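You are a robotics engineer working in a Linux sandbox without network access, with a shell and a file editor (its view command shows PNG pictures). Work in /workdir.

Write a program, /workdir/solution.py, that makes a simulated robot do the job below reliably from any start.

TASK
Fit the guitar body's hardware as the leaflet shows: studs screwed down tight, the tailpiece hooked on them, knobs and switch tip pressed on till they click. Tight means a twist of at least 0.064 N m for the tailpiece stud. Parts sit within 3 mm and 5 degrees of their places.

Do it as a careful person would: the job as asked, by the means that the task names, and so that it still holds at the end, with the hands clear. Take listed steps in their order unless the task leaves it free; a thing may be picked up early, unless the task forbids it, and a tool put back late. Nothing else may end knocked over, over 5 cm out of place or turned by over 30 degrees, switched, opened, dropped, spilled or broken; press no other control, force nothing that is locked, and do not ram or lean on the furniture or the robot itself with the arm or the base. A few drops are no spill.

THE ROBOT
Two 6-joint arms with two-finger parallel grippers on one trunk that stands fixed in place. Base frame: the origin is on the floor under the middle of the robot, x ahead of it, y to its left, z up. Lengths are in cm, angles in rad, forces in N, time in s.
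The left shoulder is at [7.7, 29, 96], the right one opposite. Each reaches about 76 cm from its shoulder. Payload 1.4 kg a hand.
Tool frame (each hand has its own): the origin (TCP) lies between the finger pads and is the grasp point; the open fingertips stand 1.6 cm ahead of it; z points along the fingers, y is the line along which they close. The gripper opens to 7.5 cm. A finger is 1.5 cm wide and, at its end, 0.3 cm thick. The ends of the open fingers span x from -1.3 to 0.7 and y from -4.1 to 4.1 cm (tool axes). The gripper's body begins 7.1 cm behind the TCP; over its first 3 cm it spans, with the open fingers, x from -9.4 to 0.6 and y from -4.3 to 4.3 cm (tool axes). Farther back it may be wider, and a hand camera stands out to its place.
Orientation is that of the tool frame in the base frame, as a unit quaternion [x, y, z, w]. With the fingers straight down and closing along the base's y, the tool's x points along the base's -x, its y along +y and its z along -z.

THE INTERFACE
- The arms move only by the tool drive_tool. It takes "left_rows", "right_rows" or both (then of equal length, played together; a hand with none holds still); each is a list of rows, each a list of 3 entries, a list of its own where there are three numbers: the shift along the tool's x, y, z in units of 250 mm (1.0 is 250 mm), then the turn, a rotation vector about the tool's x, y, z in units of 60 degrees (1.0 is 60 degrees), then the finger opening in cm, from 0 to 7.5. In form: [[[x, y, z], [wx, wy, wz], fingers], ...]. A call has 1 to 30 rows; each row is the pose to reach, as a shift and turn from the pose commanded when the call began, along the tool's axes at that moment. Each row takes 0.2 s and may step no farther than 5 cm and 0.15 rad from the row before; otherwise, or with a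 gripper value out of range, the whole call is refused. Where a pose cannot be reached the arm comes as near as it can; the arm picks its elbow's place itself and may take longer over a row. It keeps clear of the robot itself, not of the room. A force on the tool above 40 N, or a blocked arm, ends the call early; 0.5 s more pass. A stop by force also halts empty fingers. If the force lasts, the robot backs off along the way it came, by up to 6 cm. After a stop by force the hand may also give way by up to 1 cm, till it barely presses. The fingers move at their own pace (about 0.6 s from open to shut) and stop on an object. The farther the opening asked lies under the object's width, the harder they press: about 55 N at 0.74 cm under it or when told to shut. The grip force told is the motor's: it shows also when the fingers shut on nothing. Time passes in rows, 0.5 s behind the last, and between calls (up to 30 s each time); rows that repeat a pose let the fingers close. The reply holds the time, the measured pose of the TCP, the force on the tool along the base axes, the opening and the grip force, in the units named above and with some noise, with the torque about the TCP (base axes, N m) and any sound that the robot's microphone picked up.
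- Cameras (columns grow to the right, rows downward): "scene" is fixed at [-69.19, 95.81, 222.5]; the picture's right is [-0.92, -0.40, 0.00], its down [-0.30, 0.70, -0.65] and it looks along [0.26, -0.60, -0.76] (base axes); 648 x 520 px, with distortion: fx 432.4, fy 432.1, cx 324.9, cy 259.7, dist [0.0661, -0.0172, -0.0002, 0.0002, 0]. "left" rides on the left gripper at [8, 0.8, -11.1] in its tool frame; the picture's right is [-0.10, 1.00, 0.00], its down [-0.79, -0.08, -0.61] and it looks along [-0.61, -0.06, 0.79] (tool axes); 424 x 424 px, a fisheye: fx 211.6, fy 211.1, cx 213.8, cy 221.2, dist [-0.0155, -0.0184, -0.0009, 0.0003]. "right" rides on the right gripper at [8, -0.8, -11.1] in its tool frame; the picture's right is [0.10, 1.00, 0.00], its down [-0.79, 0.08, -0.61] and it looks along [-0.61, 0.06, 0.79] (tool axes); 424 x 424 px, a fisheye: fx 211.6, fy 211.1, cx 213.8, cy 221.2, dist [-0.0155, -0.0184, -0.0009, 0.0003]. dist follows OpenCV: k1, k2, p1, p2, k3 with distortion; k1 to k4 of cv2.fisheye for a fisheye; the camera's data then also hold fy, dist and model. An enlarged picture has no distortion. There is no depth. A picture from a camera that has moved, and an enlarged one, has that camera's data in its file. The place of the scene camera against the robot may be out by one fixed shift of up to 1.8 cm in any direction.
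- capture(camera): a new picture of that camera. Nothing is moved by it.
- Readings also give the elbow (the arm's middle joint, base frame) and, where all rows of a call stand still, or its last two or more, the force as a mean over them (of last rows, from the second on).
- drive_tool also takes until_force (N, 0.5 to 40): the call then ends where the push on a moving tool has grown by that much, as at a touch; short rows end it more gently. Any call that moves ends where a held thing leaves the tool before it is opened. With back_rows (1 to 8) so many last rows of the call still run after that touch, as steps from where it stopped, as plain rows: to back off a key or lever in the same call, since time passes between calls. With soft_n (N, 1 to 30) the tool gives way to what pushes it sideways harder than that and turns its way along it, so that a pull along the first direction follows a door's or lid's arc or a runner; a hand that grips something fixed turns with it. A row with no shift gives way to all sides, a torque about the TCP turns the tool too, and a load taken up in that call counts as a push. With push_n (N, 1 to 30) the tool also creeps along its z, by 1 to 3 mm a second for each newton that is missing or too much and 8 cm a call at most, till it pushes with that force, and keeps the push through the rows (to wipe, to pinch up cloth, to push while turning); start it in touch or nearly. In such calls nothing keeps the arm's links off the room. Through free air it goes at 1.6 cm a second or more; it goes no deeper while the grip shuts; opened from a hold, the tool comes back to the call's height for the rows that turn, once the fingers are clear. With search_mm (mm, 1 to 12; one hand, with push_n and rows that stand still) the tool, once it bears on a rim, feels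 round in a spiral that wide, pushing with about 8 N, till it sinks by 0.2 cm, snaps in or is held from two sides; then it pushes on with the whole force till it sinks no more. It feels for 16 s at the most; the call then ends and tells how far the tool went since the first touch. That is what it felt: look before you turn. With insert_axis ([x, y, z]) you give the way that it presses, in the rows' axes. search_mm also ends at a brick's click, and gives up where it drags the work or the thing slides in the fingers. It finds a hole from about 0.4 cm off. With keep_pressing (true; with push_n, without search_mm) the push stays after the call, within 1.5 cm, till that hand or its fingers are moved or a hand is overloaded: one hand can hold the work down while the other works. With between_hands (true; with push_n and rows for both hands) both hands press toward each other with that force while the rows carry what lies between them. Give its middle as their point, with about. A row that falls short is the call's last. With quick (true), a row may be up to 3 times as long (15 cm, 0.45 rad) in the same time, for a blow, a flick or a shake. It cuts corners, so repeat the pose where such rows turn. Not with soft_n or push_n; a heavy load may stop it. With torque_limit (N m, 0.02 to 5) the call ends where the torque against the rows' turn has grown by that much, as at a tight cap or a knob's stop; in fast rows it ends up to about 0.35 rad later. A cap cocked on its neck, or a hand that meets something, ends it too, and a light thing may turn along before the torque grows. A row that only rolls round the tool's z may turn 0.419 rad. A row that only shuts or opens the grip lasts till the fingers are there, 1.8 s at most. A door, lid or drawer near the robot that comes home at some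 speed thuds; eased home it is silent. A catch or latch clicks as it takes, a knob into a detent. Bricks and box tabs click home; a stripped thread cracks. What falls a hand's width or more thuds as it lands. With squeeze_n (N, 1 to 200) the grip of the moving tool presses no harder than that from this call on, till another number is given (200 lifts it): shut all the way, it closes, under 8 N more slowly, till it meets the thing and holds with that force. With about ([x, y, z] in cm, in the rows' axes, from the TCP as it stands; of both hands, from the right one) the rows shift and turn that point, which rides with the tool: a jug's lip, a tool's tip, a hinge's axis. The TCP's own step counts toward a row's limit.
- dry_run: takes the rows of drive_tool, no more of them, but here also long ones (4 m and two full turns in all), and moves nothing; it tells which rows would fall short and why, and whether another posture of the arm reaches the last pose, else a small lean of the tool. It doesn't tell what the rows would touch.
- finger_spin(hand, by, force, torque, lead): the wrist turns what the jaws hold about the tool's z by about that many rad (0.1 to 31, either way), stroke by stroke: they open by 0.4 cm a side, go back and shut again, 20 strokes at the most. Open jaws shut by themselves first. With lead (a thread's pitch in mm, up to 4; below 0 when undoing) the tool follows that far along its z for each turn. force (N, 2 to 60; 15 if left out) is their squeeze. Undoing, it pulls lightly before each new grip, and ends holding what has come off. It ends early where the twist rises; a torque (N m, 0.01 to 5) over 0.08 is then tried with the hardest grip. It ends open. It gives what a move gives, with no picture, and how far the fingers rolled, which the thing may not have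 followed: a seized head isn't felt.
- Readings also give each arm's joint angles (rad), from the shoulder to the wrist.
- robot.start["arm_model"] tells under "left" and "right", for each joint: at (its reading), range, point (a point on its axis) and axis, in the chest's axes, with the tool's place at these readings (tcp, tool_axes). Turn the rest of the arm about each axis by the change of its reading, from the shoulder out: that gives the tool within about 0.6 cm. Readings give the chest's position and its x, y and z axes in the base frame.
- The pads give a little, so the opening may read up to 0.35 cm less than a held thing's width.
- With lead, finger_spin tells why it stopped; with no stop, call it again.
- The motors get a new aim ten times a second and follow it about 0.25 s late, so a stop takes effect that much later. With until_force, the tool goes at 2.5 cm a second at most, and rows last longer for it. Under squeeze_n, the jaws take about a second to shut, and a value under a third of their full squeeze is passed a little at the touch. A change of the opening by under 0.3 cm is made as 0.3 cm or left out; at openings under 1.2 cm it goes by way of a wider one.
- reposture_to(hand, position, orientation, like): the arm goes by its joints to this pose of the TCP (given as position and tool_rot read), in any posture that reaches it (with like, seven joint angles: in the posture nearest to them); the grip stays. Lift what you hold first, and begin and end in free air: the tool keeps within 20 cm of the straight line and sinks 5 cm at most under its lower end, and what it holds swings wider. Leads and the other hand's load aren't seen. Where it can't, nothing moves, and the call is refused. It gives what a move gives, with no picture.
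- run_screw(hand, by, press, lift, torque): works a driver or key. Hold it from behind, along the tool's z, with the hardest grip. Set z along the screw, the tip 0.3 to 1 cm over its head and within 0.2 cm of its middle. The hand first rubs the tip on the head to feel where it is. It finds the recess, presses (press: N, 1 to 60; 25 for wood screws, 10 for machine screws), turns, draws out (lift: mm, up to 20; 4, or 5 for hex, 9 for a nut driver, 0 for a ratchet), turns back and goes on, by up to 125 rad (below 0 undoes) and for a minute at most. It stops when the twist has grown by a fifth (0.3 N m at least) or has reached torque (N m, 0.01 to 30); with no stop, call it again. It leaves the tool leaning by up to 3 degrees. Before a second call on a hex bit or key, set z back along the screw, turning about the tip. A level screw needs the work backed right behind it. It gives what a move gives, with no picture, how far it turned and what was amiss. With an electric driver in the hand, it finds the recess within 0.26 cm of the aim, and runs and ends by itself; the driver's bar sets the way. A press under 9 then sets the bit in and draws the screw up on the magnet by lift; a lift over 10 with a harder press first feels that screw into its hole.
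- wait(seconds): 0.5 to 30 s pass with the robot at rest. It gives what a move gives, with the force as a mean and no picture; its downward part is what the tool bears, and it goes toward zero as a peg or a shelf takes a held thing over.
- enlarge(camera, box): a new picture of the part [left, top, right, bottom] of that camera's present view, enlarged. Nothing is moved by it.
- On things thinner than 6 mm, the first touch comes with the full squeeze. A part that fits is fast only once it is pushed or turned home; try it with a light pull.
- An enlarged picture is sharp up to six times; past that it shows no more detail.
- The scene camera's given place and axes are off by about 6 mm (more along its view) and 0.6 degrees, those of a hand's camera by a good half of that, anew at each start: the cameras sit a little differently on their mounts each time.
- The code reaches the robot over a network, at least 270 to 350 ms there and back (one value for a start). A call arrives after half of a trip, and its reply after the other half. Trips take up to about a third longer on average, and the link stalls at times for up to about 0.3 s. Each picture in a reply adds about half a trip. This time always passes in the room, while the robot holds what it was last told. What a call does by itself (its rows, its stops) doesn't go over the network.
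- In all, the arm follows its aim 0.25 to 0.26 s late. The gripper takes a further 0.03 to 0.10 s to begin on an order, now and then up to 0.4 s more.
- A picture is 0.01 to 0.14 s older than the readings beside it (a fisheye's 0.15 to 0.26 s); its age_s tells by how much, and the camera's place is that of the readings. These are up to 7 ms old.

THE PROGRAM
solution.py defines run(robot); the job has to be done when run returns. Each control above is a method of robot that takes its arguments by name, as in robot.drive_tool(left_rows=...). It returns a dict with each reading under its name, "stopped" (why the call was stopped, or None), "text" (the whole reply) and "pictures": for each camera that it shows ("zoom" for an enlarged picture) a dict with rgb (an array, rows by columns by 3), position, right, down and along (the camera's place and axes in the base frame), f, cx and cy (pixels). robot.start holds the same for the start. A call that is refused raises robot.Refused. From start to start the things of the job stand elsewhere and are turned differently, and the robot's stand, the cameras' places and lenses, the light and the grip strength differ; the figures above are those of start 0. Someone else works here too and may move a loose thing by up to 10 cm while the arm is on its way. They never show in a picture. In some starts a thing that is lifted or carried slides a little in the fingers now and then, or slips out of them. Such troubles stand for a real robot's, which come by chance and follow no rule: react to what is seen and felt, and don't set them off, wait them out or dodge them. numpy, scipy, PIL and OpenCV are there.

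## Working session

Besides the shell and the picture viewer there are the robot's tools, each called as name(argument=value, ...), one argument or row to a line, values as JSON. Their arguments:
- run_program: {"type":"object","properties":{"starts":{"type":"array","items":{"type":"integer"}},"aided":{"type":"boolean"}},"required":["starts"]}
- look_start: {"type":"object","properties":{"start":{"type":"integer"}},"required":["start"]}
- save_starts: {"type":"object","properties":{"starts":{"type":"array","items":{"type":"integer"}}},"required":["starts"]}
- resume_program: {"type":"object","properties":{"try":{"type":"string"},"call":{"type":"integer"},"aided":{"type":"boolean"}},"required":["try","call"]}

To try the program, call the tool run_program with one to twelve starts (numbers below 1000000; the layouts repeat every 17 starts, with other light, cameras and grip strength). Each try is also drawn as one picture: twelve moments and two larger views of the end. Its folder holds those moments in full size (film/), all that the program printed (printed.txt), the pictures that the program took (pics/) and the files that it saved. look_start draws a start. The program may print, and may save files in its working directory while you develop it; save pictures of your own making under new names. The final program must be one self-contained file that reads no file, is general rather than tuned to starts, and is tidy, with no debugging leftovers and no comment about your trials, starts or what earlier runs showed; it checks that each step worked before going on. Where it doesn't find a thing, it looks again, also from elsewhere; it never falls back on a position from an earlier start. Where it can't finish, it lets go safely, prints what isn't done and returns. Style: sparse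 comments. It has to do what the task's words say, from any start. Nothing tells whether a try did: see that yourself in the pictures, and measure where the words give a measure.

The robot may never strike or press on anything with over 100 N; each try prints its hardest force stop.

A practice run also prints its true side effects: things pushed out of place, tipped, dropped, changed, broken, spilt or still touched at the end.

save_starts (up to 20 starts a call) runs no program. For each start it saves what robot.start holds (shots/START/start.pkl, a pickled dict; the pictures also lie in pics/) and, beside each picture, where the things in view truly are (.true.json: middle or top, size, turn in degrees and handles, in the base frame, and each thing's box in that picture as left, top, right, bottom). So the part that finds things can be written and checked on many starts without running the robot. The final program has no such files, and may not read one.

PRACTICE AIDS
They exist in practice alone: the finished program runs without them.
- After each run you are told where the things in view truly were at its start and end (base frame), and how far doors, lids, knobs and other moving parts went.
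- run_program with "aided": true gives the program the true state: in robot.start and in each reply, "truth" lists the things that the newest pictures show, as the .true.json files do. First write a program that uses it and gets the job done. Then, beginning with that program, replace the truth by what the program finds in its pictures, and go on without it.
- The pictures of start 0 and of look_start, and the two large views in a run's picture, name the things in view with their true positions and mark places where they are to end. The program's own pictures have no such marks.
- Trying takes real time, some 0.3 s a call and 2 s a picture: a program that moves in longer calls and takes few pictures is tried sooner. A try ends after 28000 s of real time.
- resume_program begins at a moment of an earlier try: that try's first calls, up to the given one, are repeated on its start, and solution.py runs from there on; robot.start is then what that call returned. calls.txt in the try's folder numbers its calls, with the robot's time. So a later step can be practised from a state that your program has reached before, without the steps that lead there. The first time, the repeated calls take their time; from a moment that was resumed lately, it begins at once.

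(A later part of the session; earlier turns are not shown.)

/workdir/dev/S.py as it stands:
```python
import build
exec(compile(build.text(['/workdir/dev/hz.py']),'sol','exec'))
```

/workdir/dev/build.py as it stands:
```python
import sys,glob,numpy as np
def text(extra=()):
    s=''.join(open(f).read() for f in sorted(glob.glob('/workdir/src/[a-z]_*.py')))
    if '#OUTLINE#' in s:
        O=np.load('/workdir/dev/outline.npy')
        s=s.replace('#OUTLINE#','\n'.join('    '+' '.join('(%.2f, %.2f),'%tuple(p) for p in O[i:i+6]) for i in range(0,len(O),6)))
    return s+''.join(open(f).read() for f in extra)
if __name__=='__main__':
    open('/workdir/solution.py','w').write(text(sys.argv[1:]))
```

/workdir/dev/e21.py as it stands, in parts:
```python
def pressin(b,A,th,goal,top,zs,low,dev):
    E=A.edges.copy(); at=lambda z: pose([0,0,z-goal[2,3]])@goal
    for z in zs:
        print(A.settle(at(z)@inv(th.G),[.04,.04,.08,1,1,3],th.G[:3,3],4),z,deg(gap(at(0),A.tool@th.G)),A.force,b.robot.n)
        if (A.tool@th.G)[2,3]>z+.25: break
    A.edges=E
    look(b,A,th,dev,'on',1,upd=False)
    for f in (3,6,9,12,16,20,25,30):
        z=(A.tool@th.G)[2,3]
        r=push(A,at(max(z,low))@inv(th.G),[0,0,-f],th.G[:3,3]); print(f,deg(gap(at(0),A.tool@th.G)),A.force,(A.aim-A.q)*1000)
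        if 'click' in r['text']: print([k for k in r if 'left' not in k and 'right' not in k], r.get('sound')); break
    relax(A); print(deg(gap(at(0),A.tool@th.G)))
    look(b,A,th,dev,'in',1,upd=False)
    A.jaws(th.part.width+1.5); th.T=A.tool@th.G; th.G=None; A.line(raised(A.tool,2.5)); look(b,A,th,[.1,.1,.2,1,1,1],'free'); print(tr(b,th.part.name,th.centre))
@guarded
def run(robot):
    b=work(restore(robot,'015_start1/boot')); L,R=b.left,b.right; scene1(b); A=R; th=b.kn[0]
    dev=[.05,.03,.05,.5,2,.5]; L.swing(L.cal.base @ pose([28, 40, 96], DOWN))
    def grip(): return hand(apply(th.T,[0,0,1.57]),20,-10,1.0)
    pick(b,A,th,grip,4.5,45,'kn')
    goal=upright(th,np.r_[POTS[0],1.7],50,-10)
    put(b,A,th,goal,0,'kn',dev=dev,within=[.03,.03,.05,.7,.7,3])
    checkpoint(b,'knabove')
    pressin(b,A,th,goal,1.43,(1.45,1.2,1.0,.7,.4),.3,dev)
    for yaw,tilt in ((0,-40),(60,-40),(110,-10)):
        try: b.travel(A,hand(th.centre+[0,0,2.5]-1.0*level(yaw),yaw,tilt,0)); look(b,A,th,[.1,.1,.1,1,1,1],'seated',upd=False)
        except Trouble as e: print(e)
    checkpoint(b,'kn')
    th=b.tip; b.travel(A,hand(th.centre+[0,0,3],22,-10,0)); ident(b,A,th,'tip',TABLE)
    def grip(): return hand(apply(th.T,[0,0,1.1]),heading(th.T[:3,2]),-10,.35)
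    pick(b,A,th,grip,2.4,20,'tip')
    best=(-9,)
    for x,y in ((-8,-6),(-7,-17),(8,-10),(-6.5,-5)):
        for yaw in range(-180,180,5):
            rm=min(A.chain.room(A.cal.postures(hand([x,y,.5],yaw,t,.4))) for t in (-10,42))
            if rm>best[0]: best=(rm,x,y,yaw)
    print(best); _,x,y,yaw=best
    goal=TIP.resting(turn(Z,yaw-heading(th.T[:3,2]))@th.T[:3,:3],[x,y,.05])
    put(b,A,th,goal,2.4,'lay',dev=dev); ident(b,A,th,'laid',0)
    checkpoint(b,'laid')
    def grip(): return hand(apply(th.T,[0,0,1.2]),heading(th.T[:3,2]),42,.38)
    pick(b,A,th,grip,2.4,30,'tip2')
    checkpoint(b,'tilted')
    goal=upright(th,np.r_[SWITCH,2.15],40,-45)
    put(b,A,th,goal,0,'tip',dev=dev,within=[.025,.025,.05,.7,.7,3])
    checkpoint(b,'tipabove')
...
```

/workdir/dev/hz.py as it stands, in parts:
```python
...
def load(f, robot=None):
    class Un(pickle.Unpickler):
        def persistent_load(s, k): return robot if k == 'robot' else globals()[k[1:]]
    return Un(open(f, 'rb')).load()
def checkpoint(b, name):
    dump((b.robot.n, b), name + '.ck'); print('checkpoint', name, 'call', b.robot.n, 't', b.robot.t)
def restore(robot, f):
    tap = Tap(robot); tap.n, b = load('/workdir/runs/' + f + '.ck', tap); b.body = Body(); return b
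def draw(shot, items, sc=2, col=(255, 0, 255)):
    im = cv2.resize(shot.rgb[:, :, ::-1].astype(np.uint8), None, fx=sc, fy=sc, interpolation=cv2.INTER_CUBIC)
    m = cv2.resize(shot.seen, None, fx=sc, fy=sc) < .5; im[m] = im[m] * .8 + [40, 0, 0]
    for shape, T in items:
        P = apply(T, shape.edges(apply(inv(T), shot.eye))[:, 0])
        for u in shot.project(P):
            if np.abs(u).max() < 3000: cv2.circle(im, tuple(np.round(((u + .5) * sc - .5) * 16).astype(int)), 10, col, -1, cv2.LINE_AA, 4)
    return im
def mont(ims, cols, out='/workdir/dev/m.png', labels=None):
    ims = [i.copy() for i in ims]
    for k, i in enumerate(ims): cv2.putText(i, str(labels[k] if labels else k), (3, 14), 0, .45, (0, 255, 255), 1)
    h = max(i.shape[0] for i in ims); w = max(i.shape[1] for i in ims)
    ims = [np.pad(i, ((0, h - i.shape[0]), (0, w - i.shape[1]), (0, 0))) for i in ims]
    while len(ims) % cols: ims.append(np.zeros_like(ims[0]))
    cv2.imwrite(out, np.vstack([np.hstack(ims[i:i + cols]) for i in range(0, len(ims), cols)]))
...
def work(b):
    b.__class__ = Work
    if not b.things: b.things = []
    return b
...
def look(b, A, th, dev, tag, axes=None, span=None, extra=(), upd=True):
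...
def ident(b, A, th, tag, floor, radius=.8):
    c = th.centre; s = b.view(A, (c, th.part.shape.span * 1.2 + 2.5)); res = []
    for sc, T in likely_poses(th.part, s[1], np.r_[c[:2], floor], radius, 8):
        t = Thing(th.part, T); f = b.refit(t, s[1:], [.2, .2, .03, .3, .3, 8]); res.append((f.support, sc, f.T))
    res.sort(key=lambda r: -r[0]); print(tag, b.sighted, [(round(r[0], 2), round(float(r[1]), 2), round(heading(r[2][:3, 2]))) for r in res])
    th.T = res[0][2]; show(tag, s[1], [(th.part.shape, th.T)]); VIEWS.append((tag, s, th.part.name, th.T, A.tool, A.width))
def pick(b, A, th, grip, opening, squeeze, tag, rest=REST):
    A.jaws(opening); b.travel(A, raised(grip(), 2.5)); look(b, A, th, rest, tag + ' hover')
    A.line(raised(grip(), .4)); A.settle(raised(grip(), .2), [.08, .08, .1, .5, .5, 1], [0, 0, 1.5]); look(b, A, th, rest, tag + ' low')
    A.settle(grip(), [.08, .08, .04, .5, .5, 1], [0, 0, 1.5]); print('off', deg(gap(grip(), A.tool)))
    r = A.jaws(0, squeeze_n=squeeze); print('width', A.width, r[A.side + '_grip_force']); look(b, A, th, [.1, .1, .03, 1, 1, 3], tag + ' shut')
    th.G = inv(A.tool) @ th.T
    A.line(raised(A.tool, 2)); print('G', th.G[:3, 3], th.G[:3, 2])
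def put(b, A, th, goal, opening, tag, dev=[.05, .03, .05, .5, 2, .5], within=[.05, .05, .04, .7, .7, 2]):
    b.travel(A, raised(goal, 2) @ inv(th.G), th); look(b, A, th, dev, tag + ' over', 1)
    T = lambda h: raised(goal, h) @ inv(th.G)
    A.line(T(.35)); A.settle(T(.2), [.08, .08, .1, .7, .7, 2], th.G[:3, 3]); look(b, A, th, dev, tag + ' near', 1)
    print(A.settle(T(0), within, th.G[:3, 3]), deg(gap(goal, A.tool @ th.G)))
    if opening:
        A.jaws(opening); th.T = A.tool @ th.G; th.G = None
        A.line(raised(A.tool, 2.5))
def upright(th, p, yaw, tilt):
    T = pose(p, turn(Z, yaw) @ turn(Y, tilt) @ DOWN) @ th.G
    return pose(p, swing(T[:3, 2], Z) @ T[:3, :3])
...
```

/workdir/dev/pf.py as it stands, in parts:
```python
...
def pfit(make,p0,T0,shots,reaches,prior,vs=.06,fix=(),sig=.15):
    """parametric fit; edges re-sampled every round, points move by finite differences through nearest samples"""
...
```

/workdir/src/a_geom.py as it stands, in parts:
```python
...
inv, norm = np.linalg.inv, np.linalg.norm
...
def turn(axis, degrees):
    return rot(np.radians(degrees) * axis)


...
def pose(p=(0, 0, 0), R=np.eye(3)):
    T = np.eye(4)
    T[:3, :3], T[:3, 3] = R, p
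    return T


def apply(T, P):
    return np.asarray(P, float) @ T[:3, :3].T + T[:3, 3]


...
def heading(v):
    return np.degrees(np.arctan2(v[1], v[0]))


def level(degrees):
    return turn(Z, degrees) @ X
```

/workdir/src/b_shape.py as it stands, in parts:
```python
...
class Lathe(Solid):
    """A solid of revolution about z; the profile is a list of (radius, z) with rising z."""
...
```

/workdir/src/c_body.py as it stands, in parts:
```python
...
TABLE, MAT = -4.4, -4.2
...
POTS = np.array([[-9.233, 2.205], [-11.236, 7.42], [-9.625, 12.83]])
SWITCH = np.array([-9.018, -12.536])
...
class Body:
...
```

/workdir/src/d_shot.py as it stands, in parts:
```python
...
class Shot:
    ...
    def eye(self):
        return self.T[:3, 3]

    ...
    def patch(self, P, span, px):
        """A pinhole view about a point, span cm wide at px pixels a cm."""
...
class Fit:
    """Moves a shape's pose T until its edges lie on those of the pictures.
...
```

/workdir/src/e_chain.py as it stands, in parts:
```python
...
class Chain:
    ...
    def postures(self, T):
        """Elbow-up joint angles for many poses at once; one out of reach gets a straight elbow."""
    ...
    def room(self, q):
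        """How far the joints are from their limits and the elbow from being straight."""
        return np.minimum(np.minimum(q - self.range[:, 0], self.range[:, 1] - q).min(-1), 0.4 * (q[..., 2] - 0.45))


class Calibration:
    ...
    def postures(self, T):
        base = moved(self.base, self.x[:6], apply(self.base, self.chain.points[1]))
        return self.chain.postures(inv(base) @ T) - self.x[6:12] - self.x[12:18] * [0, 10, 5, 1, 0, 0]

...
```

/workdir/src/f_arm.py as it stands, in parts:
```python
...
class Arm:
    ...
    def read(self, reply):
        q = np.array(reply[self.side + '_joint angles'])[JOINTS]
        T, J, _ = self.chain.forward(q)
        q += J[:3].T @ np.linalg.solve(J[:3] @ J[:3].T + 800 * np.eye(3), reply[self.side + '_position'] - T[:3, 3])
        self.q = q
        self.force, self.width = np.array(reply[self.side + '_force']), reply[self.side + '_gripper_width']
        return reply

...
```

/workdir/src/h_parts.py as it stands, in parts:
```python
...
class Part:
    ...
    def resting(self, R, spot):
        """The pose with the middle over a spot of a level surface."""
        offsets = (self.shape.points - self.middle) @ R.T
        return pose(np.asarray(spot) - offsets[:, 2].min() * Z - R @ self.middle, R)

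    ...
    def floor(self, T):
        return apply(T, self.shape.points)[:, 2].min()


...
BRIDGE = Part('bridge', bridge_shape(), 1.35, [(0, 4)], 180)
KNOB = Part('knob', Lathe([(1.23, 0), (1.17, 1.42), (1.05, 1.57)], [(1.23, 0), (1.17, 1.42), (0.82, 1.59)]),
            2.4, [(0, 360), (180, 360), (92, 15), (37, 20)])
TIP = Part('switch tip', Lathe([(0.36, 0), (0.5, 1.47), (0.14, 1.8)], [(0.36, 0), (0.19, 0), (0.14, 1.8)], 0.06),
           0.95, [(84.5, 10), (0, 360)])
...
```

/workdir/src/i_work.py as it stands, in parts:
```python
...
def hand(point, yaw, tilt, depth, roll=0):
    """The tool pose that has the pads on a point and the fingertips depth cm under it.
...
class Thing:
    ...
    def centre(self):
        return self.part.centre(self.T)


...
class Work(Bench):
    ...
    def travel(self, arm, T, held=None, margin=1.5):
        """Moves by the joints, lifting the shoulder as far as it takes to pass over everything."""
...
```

View /workdir/runs/030_start1/show0.png

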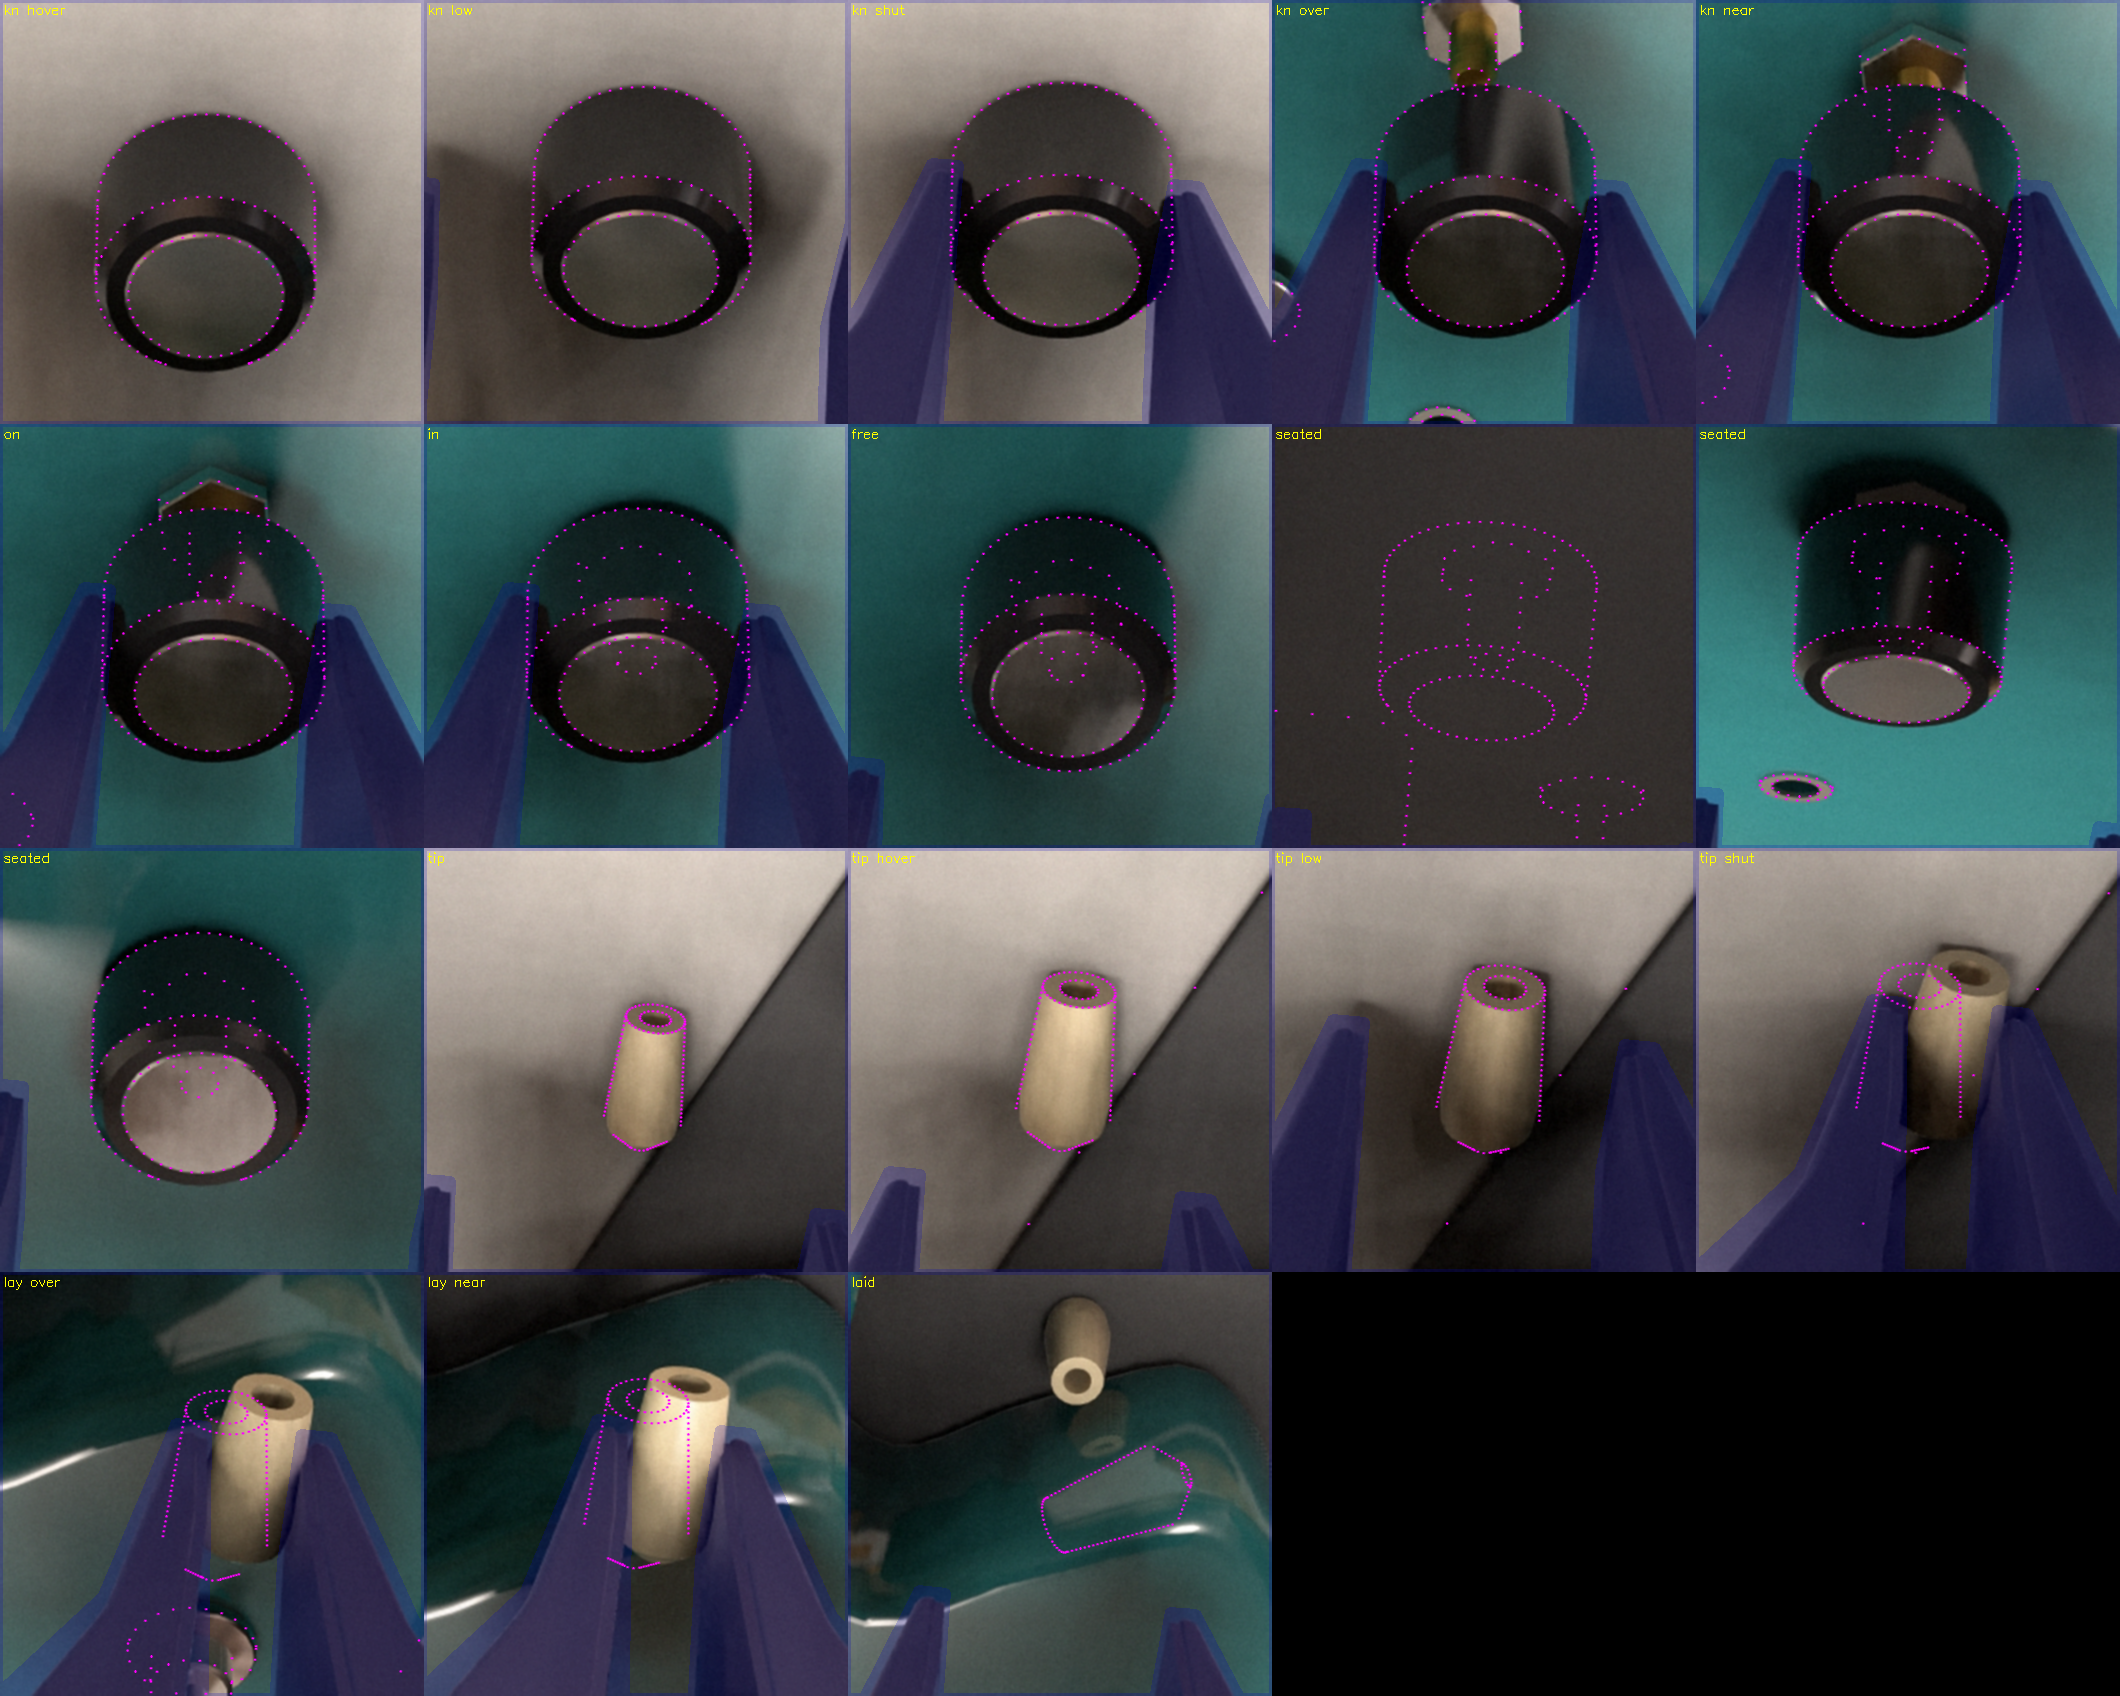

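```bash
cd /workdir/dev && cat > t5.py <<'EOF'
from pf import *
body=Body(); ims=[]
V=load('/workdir/runs/030_start1/views.pkl')
def reloc(ss):
    m=[copy.deepcopy(s) for s in ss]
    F=Fit(body,np.eye(4),m[:1],[.1,.1,.1,.01,.01,.01],[.15,.08,.05],pivot=ss[0].eye); 
    for s in ss: s.T=inv(F.T)@s.T
    return F.support
def knob(r0,r1,z1,r2,z2,r3,z3): return Lathe([(r0, 0), (r1, z1), (r2, z2),(r3,z2),(r3,z3)], [(r0, 0), (r1, z1),(r2,z2), (r3, z3)],.08)
sh=[]
for tag,s,name,T,tool,w in V:
    if tag in('free','seated') and name=='knob':
        if reloc(s)>.5: sh.append(s[1])
print(len(sh))
Sh,T=pfit(knob,dict(r0=1.25,r1=1.19,z1=1.42,r2=1.05,z2=1.58,r3=.84,z3=1.61),pose(np.r_[POTS[0],.31]),sh,[.15,.1,.06,.04,.03,.03],[.01,.01,.01,1e-5,1e-5,1e-5],vs=.03)
for x in sh: ims.append(draw(x,[(Sh,T)],1))
sh=[s[1] for tag,s,name,T,tool,w in V if tag in('kn hover','kn low')]
Sh,T=pfit(knob,dict(r0=1.25,r1=1.19,z1=1.42,r2=1.05,z2=1.58,r3=.84,z3=1.61),pose([6.7,-26.45,-4.4]),sh,[.15,.1,.06,.04,.03,.03],[.2,.2,.001,1e-5,1e-5,1e-5],vs=.03)
for x in sh: ims.append(draw(x,[(Sh,T)],1))
def tip(r0,r1,z1,r2,z2,rh): return Lathe([(r0, 0), (r1, z1), (r2, z2)], [(r0, 0), (rh, 0), (r2, z2)], 0.04)
L=[(s[1],T) for tag,s,name,T,tool,w in V if tag in('tip','tip hover','tip low')]
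Sh,T=pfit(tip,dict(r0=.36,r1=.5,z1=1.47,r2=.2,z2=1.8,rh=.19),L[-1][1],[l[0] for l in L],[.1,.06,.04,.03,.03],[.2,.2,.02,1e-2,1e-2,1e-1],vs=.05); print(TIP.floor(T),apply(T,Sh.points)[:,2].min())
for x,_ in L: ims.append(draw(x.patch(TIP.centre(T),3,140),[(Sh,T)],1))
mont(ims,4)
EOF
python3 t5.py
```

```text
3
{'r0': 1.248, 'r1': 1.187, 'z1': 1.425, 'r2': 1.057, 'z2': 1.587, 'r3': 0.862, 'z3': 1.586} sd [0.002 0.002 0.003 0.001 0.003 0.001 0.003]
pose [-9.227  2.213  0.321] [ 0.006  0.008  0.011  0.     0.    -0.   ] support 0.73 shifts [[-0.01, -0.02, -0.03], [-0.06, -0.07, -0.0], [0.01, 0.02, -0.07]]
{'r0': 1.253, 'r1': 1.182, 'z1': 1.413, 'r2': 1.048, 'z2': 1.566, 'r3': 0.859, 'z3': 1.57} sd [0.003 0.002 0.005 0.002 0.004 0.002 0.004]
pose [  6.706 -26.464  -4.4  ] [ 0.006 -0.014 -0.     0.     0.    -0.   ] support 0.7 shifts [[0.01, 0.02, 0.01], [-0.01, -0.02, 0.02]]
{'r0': 0.36, 'r1': 0.509, 'z1': 1.512, 'r2': 0.403, 'z2': 1.581, 'rh': 0.191} sd [0.001 0.008 0.075 0.014 0.012 0.002]
pose [  5.155 -21.069  -3.996] [ 0.044 -0.015  0.002 -0.059  0.143  0.178] support 0.74 shifts [[-0.0, 0.02, -0.03], [-0.02, 0.01, -0.02], [0.02, -0.03, 0.04]]
-4.350350416946401 -4.355079871425488
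```

View /workdir/dev/m.png

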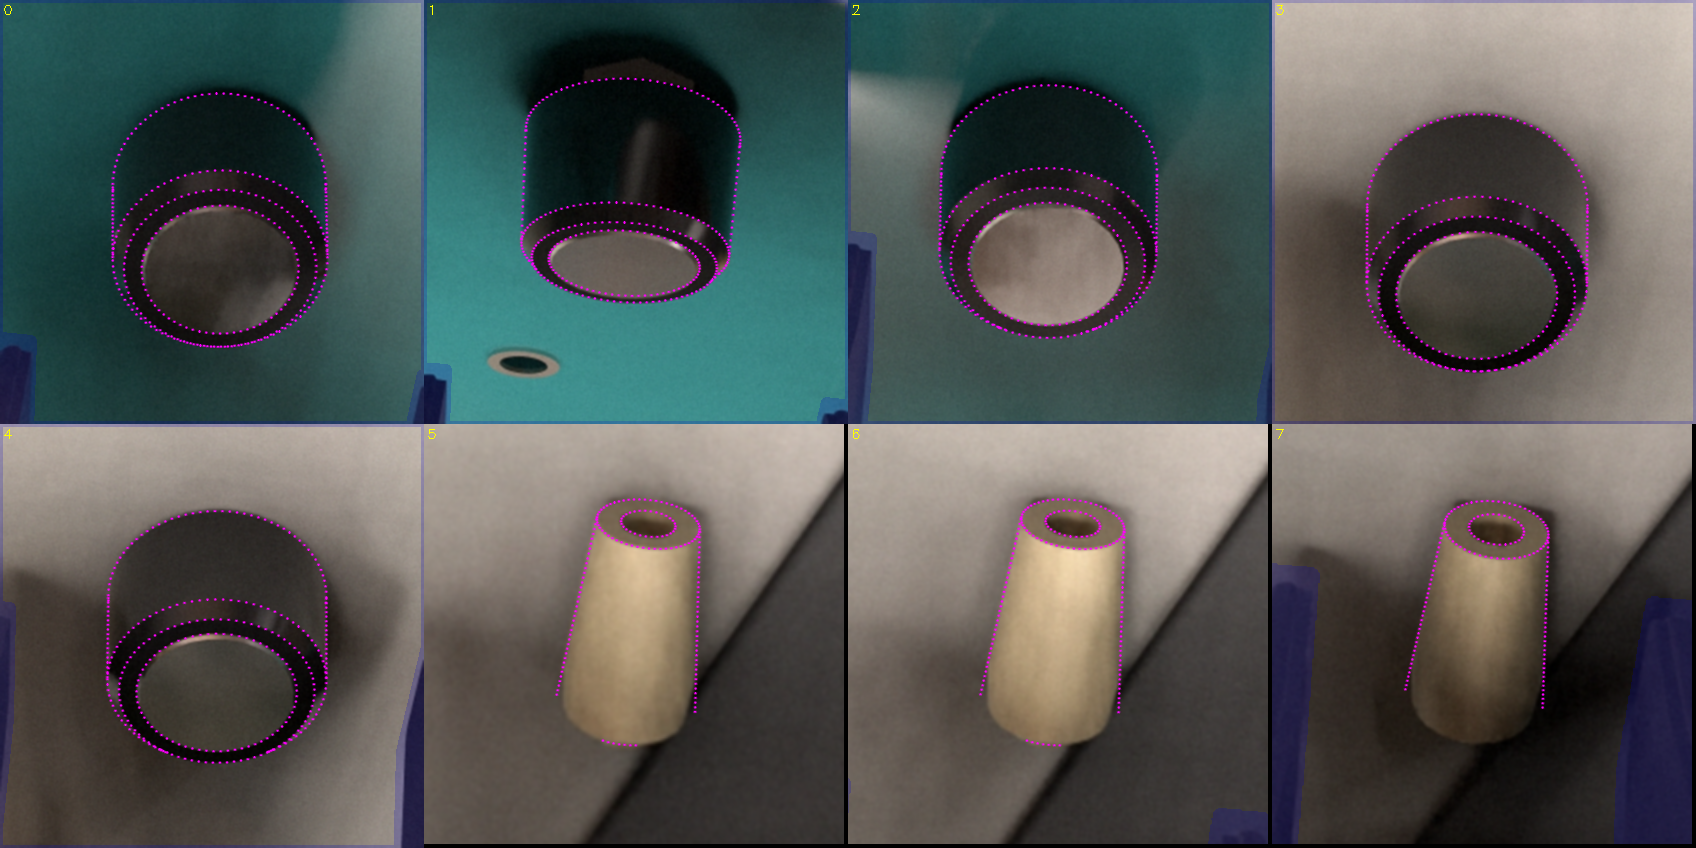

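```bash
cd /workdir/dev && ls ../runs/*/V.pkl; cat > t6.py <<'EOF'
from pf import *
import glob
body=Body(); ims=[]
for f in sorted(glob.glob('/workdir/runs/01[1-4]*/V.pkl')):
    try:
        V,B=load(f); print(f,[(v[0],v[2]) for v in V])
    except Exception as e: print(f,e)
ti=np.array([40.4,-22.8,74.4])-B
for v in V:
    if v[0] in('tip','knob','stud'): ims.append(draw(v[1],[],1))
mont(ims,4)
EOF
python3 t6.py
```

```text
../runs/007_start2/V.pkl
../runs/008_start15/V.pkl
../runs/008_start2/V.pkl
../runs/009_start2/V.pkl
../runs/010_start1/V.pkl
../runs/010_start2/V.pkl
../runs/010_start3/V.pkl
../runs/010_start4/V.pkl
../runs/015_start1/V.pklTraceback (most recent call last):
  File "/workdir/dev/t6.py", line 8, in <module>
    ti=np.array([40.4,-22.8,74.4])-B
                                   ^
NameError: name 'B' is not defined
```

View /workdir/dev/m.png

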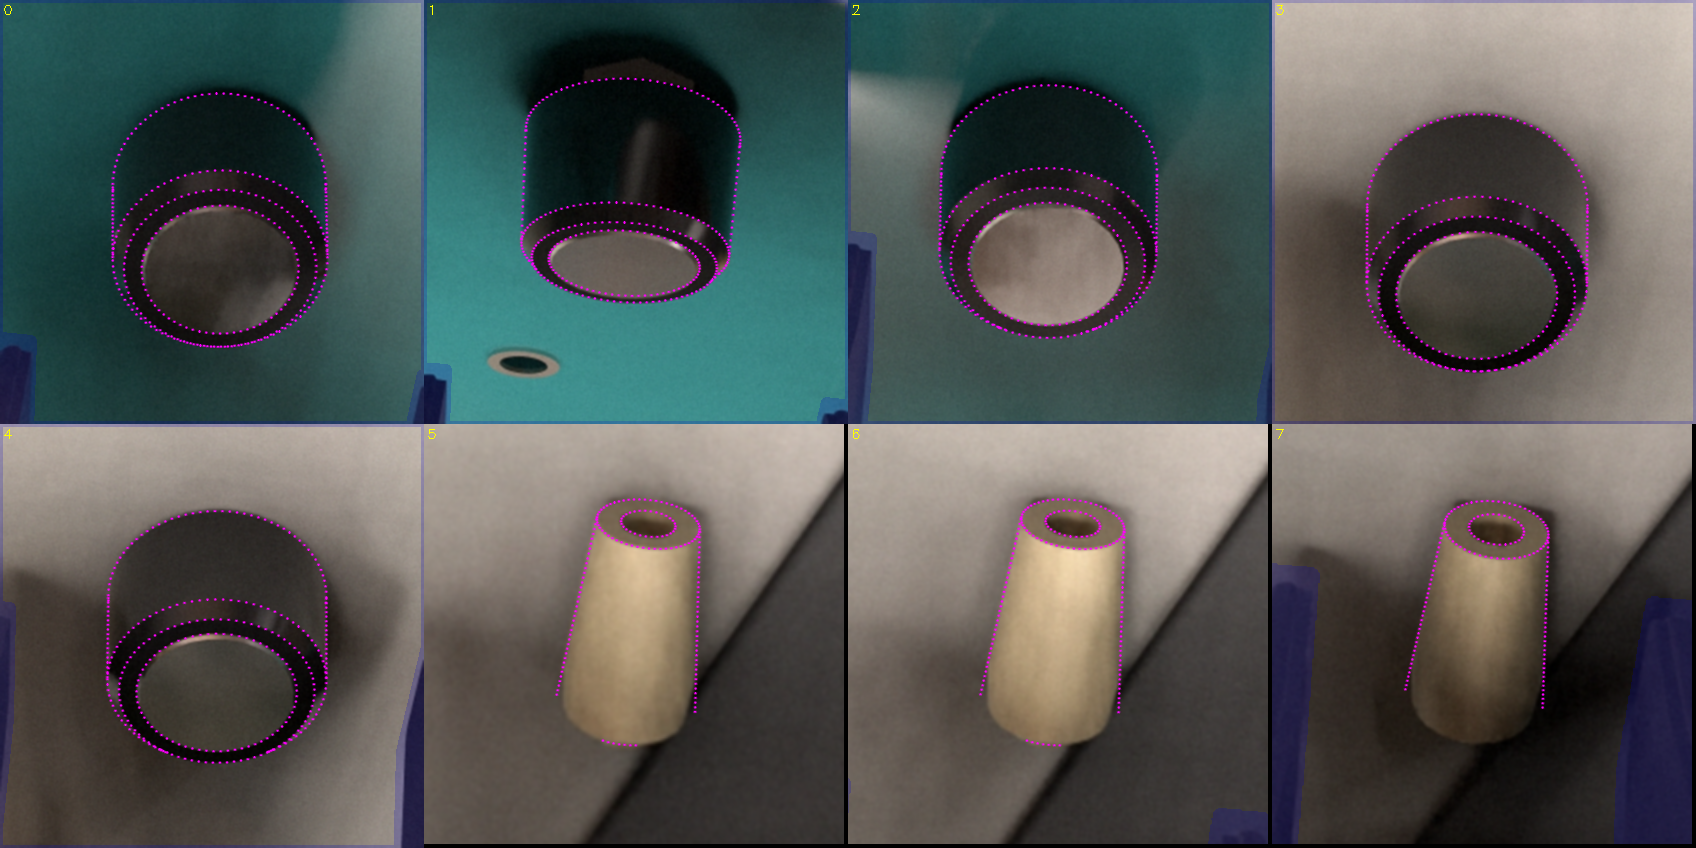

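```bash
cd /workdir && python3 - <<'EOF'
s=open('src/h_parts.py').read()
s=s.replace("Lathe([(1.23, 0), (1.17, 1.42), (1.05, 1.57)], [(1.23, 0), (1.17, 1.42), (0.82, 1.59)])","Lathe([(1.25, 0), (1.185, 1.42), (1.055, 1.58)], [(1.25, 0), (1.185, 1.42), (1.055, 1.58), (0.86, 1.585)])")
s=s.replace("Lathe([(0.36, 0), (0.5, 1.47), (0.14, 1.8)], [(0.36, 0), (0.19, 0), (0.14, 1.8)], 0.06)","Lathe([(0.36, 0), (0.47, 1.1), (0.46, 1.45), (0.2, 1.78)], [(0.36, 0), (0.19, 0), (0.46, 1.45), (0.2, 1.78)], 0.06)")
open('src/h_parts.py','w').write(s)
s=open('dev/e21.py').read()
s=s[:s.index('@guarded')]
open('dev/hz.py','a').write(s)
open('dev/e22.py','w').write('''
@guarded
def run(robot):
    b=work(restore(robot,'030_start1/kn')); L,R=b.left,b.right; A=R; dev=[.05,.03,.05,.5,2,.5]; b.tip.part=TIP
    th=b.tip; b.travel(A,hand(th.centre+[0,0,3],22,-10,0)); ident(b,A,th,'tip',TABLE)
    def grip(): return hand(apply(th.T,[0,0,1.1]),heading(th.T[:3,2]),-10,.2)
    pick(b,A,th,grip,1.8,20,'tip')
    best=(-9,)
    for x,y in ((-7,-6),(7,-8),(-6.5,-3),(0,-4.8)):
        for yaw in range(-180,180,5):
            rm=min(A.chain.room(A.cal.postures(hand([x,y,.5],yaw,t,.4))) for t in (-10,42))
            if rm>best[0] and x==7: best=(rm,x,y,yaw)
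    print(best); _,x,y,yaw=best
    goal=TIP.resting(turn(Z,yaw-heading(th.T[:3,2]))@th.T[:3,:3],[x,y,.05])
    put(b,A,th,goal,1.8,'lay',dev=dev); ident(b,A,th,'laid',0)
    for yaw,tilt in ((0,-30),(45,-40),(-40,-10),(20,15)):
        try: b.travel(A,hand(th.centre+[0,0,2.5]-1.0*level(yaw),yaw,tilt,0)); look(b,A,th,[.1,.1,.1,1,1,1],'round',upd=False)
        except Trouble as e: print(e)
    checkpoint(b,'laid')
    def grip(): return hand(apply(th.T,[0,0,1.2]),heading(th.T[:3,2]),42,.35)
    pick(b,A,th,grip,2.0,30,'tip2')
    checkpoint(b,'tilted')
    goal=upright(th,np.r_[SWITCH,2.15],60,-45)
    put(b,A,th,goal,0,'tip',dev=dev,within=[.025,.025,.05,.7,.7,3])
    checkpoint(b,'tipabove')
    pressin(b,A,th,goal,1.9,(1.9,1.65,1.4,1.1,.8),.76,dev)
    for yaw,tilt in ((70,-40),(110,-10)):
        try: b.travel(A,hand(th.centre+[0,0,2.5]-1.0*level(yaw),yaw,tilt,0)); look(b,A,th,[.1,.1,.1,1,1,1],'seated',upd=False)
        except Trouble as e: print(e)
    checkpoint(b,'tip')
''')
EOF
sed -i "s/if 'click' in r\['text'\]: print/if 'snap' in r['text'] or 'click' in r['text']: print/" dev/hz.py; python3 dev/build.py dev/hz.py dev/e22.py
```

```text
(no output)
```

resume_program(
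  try="030_start1",
  call=108,
  aided=true,
)

```text
start 1: the program ran to its end; ended at 331 s after 92 calls; force stops 0; side effects: none; picture: runs/031_start1/film.png
truly, at the start (base frame, cm): soapbar pickup middle [63.1, -24.6, 75.1], turned 21.0 degrees; soapbar pickup middle [50.7, -27.2, 75.1], turned 137.0 degrees; tailpiece middle [41.5, 24.1, 77.0], turned -90.0 degrees; bridge middle [41.5, 29.5, 76.9], turned -90.0 degrees; tailpiece stud middle [26.8, 34.4, 74.6], turned -17.0 degrees; tailpiece stud middle [54.8, 18.3, 74.6], turned 78.0 degrees; control knob middle [20.1, -29.7, 75.8], turned -39.0 degrees; control knob middle [30.0, -36.2, 75.4], turned 64.0 degrees; control knob middle [41.1, -28.6, 74.8], turned -173.0 degrees; switch tip middle [40.4, -22.8, 74.4], turned 96.0 degrees; knob board middle [23.4, -29.4, 74.8], turned -89.0 degrees; guitar body middle [34.5, -2.0, 77.3], turned -90.0 degrees; parts board middle [35.0, 27.0, 75.1], turned -90.0 degrees; leaflet middle [69.3, 4.1, 87.3], turned -94.0 degrees
truly, at the end (base frame, cm): soapbar pickup middle [63.1, -24.6, 75.1], turned 21.0 degrees; soapbar pickup middle [50.7, -27.2, 75.1], turned 137.0 degrees; tailpiece middle [41.5, 24.1, 77.0], turned -90.0 degrees; bridge middle [41.5, 29.5, 76.9], turned -90.0 degrees; tailpiece stud middle [26.8, 34.4, 74.6], turned -17.0 degrees; tailpiece stud middle [54.8, 18.3, 74.6], turned 78.0 degrees; control knob middle [20.1, -29.7, 75.8], turned -39.0 degrees; control knob middle [30.0, -36.2, 75.4], turned 64.0 degrees; control knob middle [25.3, 0.2, 79.5], turned -143.0 degrees; switch tip middle [41.9, -9.7, 78.8], turned -149.0 degrees; knob board middle [23.4, -29.4, 74.8], turned -89.0 degrees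; guitar body middle [34.5, -2.0, 77.3], turned -90.0 degrees; purple power plug middle [33.5, 48.5, 74.6], turned -90.0 degrees; purple power lead middle [23.7, 52.5, 74.3]; parts board middle [35.0, 27.0, 75.1], turned -90.0 degrees; purple power plug middle [33.5, 56.5, 74.6], turned -90.0 degrees
0.205] | fit 0.67 [-0.073 -0.041  0.075 -0.013 -0.156  1.274] | at [ 7.423 -8.651  0.475] z [-0.597  0.797  0.091] h 125.4
round sight True 0.69 [-0.01   0.025 -0.048  0.004  0.204  0.101] | fit 0.59 [ 0.001 -0.031  0.016 -0.146 -0.186  0.673] | at [ 7.489 -8.647  0.418] z [-0.589  0.804  0.088] h 125.4
round sight True 0.81 [ 0.034  0.052 -0.028  0.082  0.071 -0.085] | fit 0.7 [-0.091  0.036  0.147  0.044 -0.012  0.382] | at [ 7.393 -8.583  0.545] z [-0.584  0.806  0.093] h 125.4
round sight True 0.66 [-0.042 -0.04  -0.035 -0.044  0.353 -0.004] | fit 0.63 [-0.044 -0.03   0.127 -0.931 -0.677  0.065] | at [ 7.438 -8.652  0.544] z [-0.581  0.811  0.072] h 125.3
checkpoint laid call 160 t 263.5
tip2 hover sight True 0.74 [-0.013  0.036  0.019 -0.173  0.336 -0.053] | fit 0.51 [-0.036  0.002  0.02  -0.085 -0.06  -0.306] | at [ 7.44  -8.623  0.42 ] z [-0.575  0.813  0.091] h 125.1
tip2 low sight True 0.75 [ 0.088  0.015 -0.126 -0.079 -0.032 -0.004] | fit 0.57 [ 0.005 -0.024  0.029 -0.056 -0.04  -0.083] | at [ 7.444 -8.648  0.45 ] z [-0.574  0.814  0.089] h 125.0
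off [ 0.019  0.015  0.543 -0.138 -0.598  0.836]
width 0.0 27.3
tip2 shut sight True 0.74 [-0.046 -0.067 -0.009 -0.181  0.441 -0.03 ] | fit 0.0 [0. 0. 0. 0. 0. 0.] | at [ 7.444 -8.648  0.45 ] z [-0.574  0.814  0.089] h 125.0
G [-0.291  0.533  2.747] [-0.66  -0.024 -0.75 ]
checkpoint tilted call 196 t 322.8
tip over sight True 0.6 [ 0.01  -0.034 -0.058 -0.045  0.027 -0.007] | fit 0.22 [-0.043 -0.004 -0.039  0.125  0.113  0.004] | at [ -9.216 -12.463   4.201] z [-0.009 -0.012  1.   ] h 61.7
   #200 right hand out of reach, approached as far as the arm can: row 2 (row 2: the arm would meet the robot's body; short by 1.6 cm and 0.017 rad)
Traceback (most recent call last):
  File "solution.py", line 1076, in run
    try: f(robot)
         ~^^^^^^^
  File "solution.py", line 1220, in run
    put(b,A,th,goal,0,'tip',dev=dev,within=[.025,.025,.05,.7,.7,3])
    ~~~^^^^^^^^^^^^^^^^^^^^^^^^^^^^^^^^^^^^^^^^^^^^^^^^^^^^^^^^^^^^
  File "solution.py", line 1153, in put
    A.line(T(.35)); A.settle(T(.2), [.08, .08, .1, .7, .7, 2], th.G[:3, 3]); look(b, A, th, dev, tag + ' near', 1)
    ~~~~~~^^^^^^^^
  File "solution.py", line 688, in line
    return self.follow(self.path(T, step), **options)
           ~~~~~~~~~~~^^^^^^^^^^^^^^^^^^^^^^^^^^^^^^^
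  File "solution.py", line 667, in follow
    raise Trouble('the %s arm was held up (%s)' % (self.side, reply['stopped']))
<run_path>.Trouble: the right arm was held up (None)
```

```bash
cd /workdir && head -16 runs/031_start1/printed.txt | cut -c1-250; sed -n 160,200p runs/031_start1/calls.txt | cut -c1-220
```

```text
tip True [(np.float64(0.64), 0.65, 22), (np.float64(0.64), 0.69, 22), (np.float64(0.63), 0.74, 22), (np.float64(0.63), 0.75, 22), (np.float64(0.32), 0.64, -59), (np.float64(0.31), 0.67, -4), (np.float64(0.3), 0.7, -156), (np.float64(0.29), 0.67, -152
tip hover sight True 0.66 [-0.025  0.028  0.057 -0.08   0.039 -0.005] | fit 0.58 [-0.015  0.008  0.016  0.018 -0.043  0.251] | at [  5.183 -21.066  -4.008] z [0.92  0.38  0.096] h 22.5
tip low sight True 0.62 [-0.038 -0.014  0.021 -0.102  0.09   0.033] | fit 0.68 [-0.066  0.004  0.033  0.072 -0.177 -0.305] | at [  5.115 -21.058  -3.978] z [0.922 0.375 0.1  ] h 22.2
off [-0.008 -0.034 -0.019  0.306 -0.071  0.069]
width 0.84 21.8
tip shut sight True 0.62 [ 0.021 -0.007  0.017 -0.071 -0.011  0.122] | fit 0.69 [ 0.003 -0.009  0.019 -0.16   0.3    2.144] | at [  5.131 -21.098  -3.954] z [0.908 0.409 0.094] h 24.0
G [ 1.257 -0.049  1.444] [-0.996  0.038  0.083]
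(np.float64(0.4194651963207582), 7, -8, 125)
lay over sight True 0.74 [-0.048  0.024 -0.053  0.192  0.077  0.06 ] | fit 0.74 [ 0.013 -0.017  0.026  0.047  0.007  0.204] | at [ 7.429 -8.985  2.437] z [-0.569  0.817  0.092] h 127.6
lay near sight True 0.73 [0.052 0.026 0.013 0.186 0.07  0.01 ] | fit 0.76 [ 0.013 -0.018  0.024 -0.036 -0.038  0.135] | at [ 7.517 -8.741  0.662] z [-0.574  0.814  0.094] h 125.8
False [ 0.015  0.056  0.055  0.036 -0.148  0.322]
laid True [(np.float64(0.7), 0.69, 126), (np.float64(0.7), 0.69, 126), (np.float64(0.7), 0.63, 126), (np.float64(0.4), 0.62, 130), (np.float64(0.38), 0.71, -46), (np.float64(0.38), 0.63, -46), (np.float64(0.35), 0.64, -62), (np.float64(0.26), 0.6, 14
round sight True 0.7 [-0.039  0.039 -0.007 -0.005  0.149 -0.205] | fit 0.67 [-0.073 -0.041  0.075 -0.013 -0.156  1.274] | at [ 7.423 -8.651  0.475] z [-0.597  0.797  0.091] h 125.4
round sight True 0.69 [-0.01   0.025 -0.048  0.004  0.204  0.101] | fit 0.59 [ 0.001 -0.031  0.016 -0.146 -0.186  0.673] | at [ 7.489 -8.647  0.418] z [-0.589  0.804  0.088] h 125.4
round sight True 0.81 [ 0.034  0.052 -0.028  0.082  0.071 -0.085] | fit 0.7 [-0.091  0.036  0.147  0.044 -0.012  0.382] | at [ 7.393 -8.583  0.545] z [-0.584  0.806  0.093] h 125.4
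round sight True 0.66 [-0.042 -0.04  -0.035 -0.044  0.353 -0.004] | fit 0.63 [-0.044 -0.03   0.127 -0.931 -0.677  0.065] | at [ 7.438 -8.652  0.544] z [-0.581  0.811  0.072] h 125.3
160 264.3 s enlarge
161 266.4 s drive_tool
162 273.2 s drive_tool
163 274.6 s drive_tool
164 275.1 s capture
165 275.6 s enlarge
166 278.2 s drive_tool
167 279.8 s drive_tool
168 281.4 s drive_tool
169 283.0 s drive_tool
170 284.6 s drive_tool
171 286.2 s drive_tool
172 287.8 s drive_tool
173 289.4 s drive_tool
174 291.1 s drive_tool
175 292.7 s drive_tool
176 294.3 s drive_tool
177 295.9 s drive_tool
178 297.6 s drive_tool
179 297.9 s capture
180 298.3 s enlarge
181 300.2 s drive_tool
182 301.9 s drive_tool
183 303.5 s drive_tool
184 305.1 s drive_tool
185 306.7 s drive_tool
186 308.3 s drive_tool
187 310.0 s drive_tool
188 311.5 s drive_tool
189 313.1 s drive_tool
190 314.7 s drive_tool
191 316.4 s drive_tool
192 318.0 s drive_tool
193 320.0 s drive_tool
194 320.3 s capture
195 320.7 s enlarge
196 322.8 s drive_tool
197 328.4 s drive_tool
198 328.8 s capture
199 329.2 s enlarge
200 330.7 s drive_tool
```

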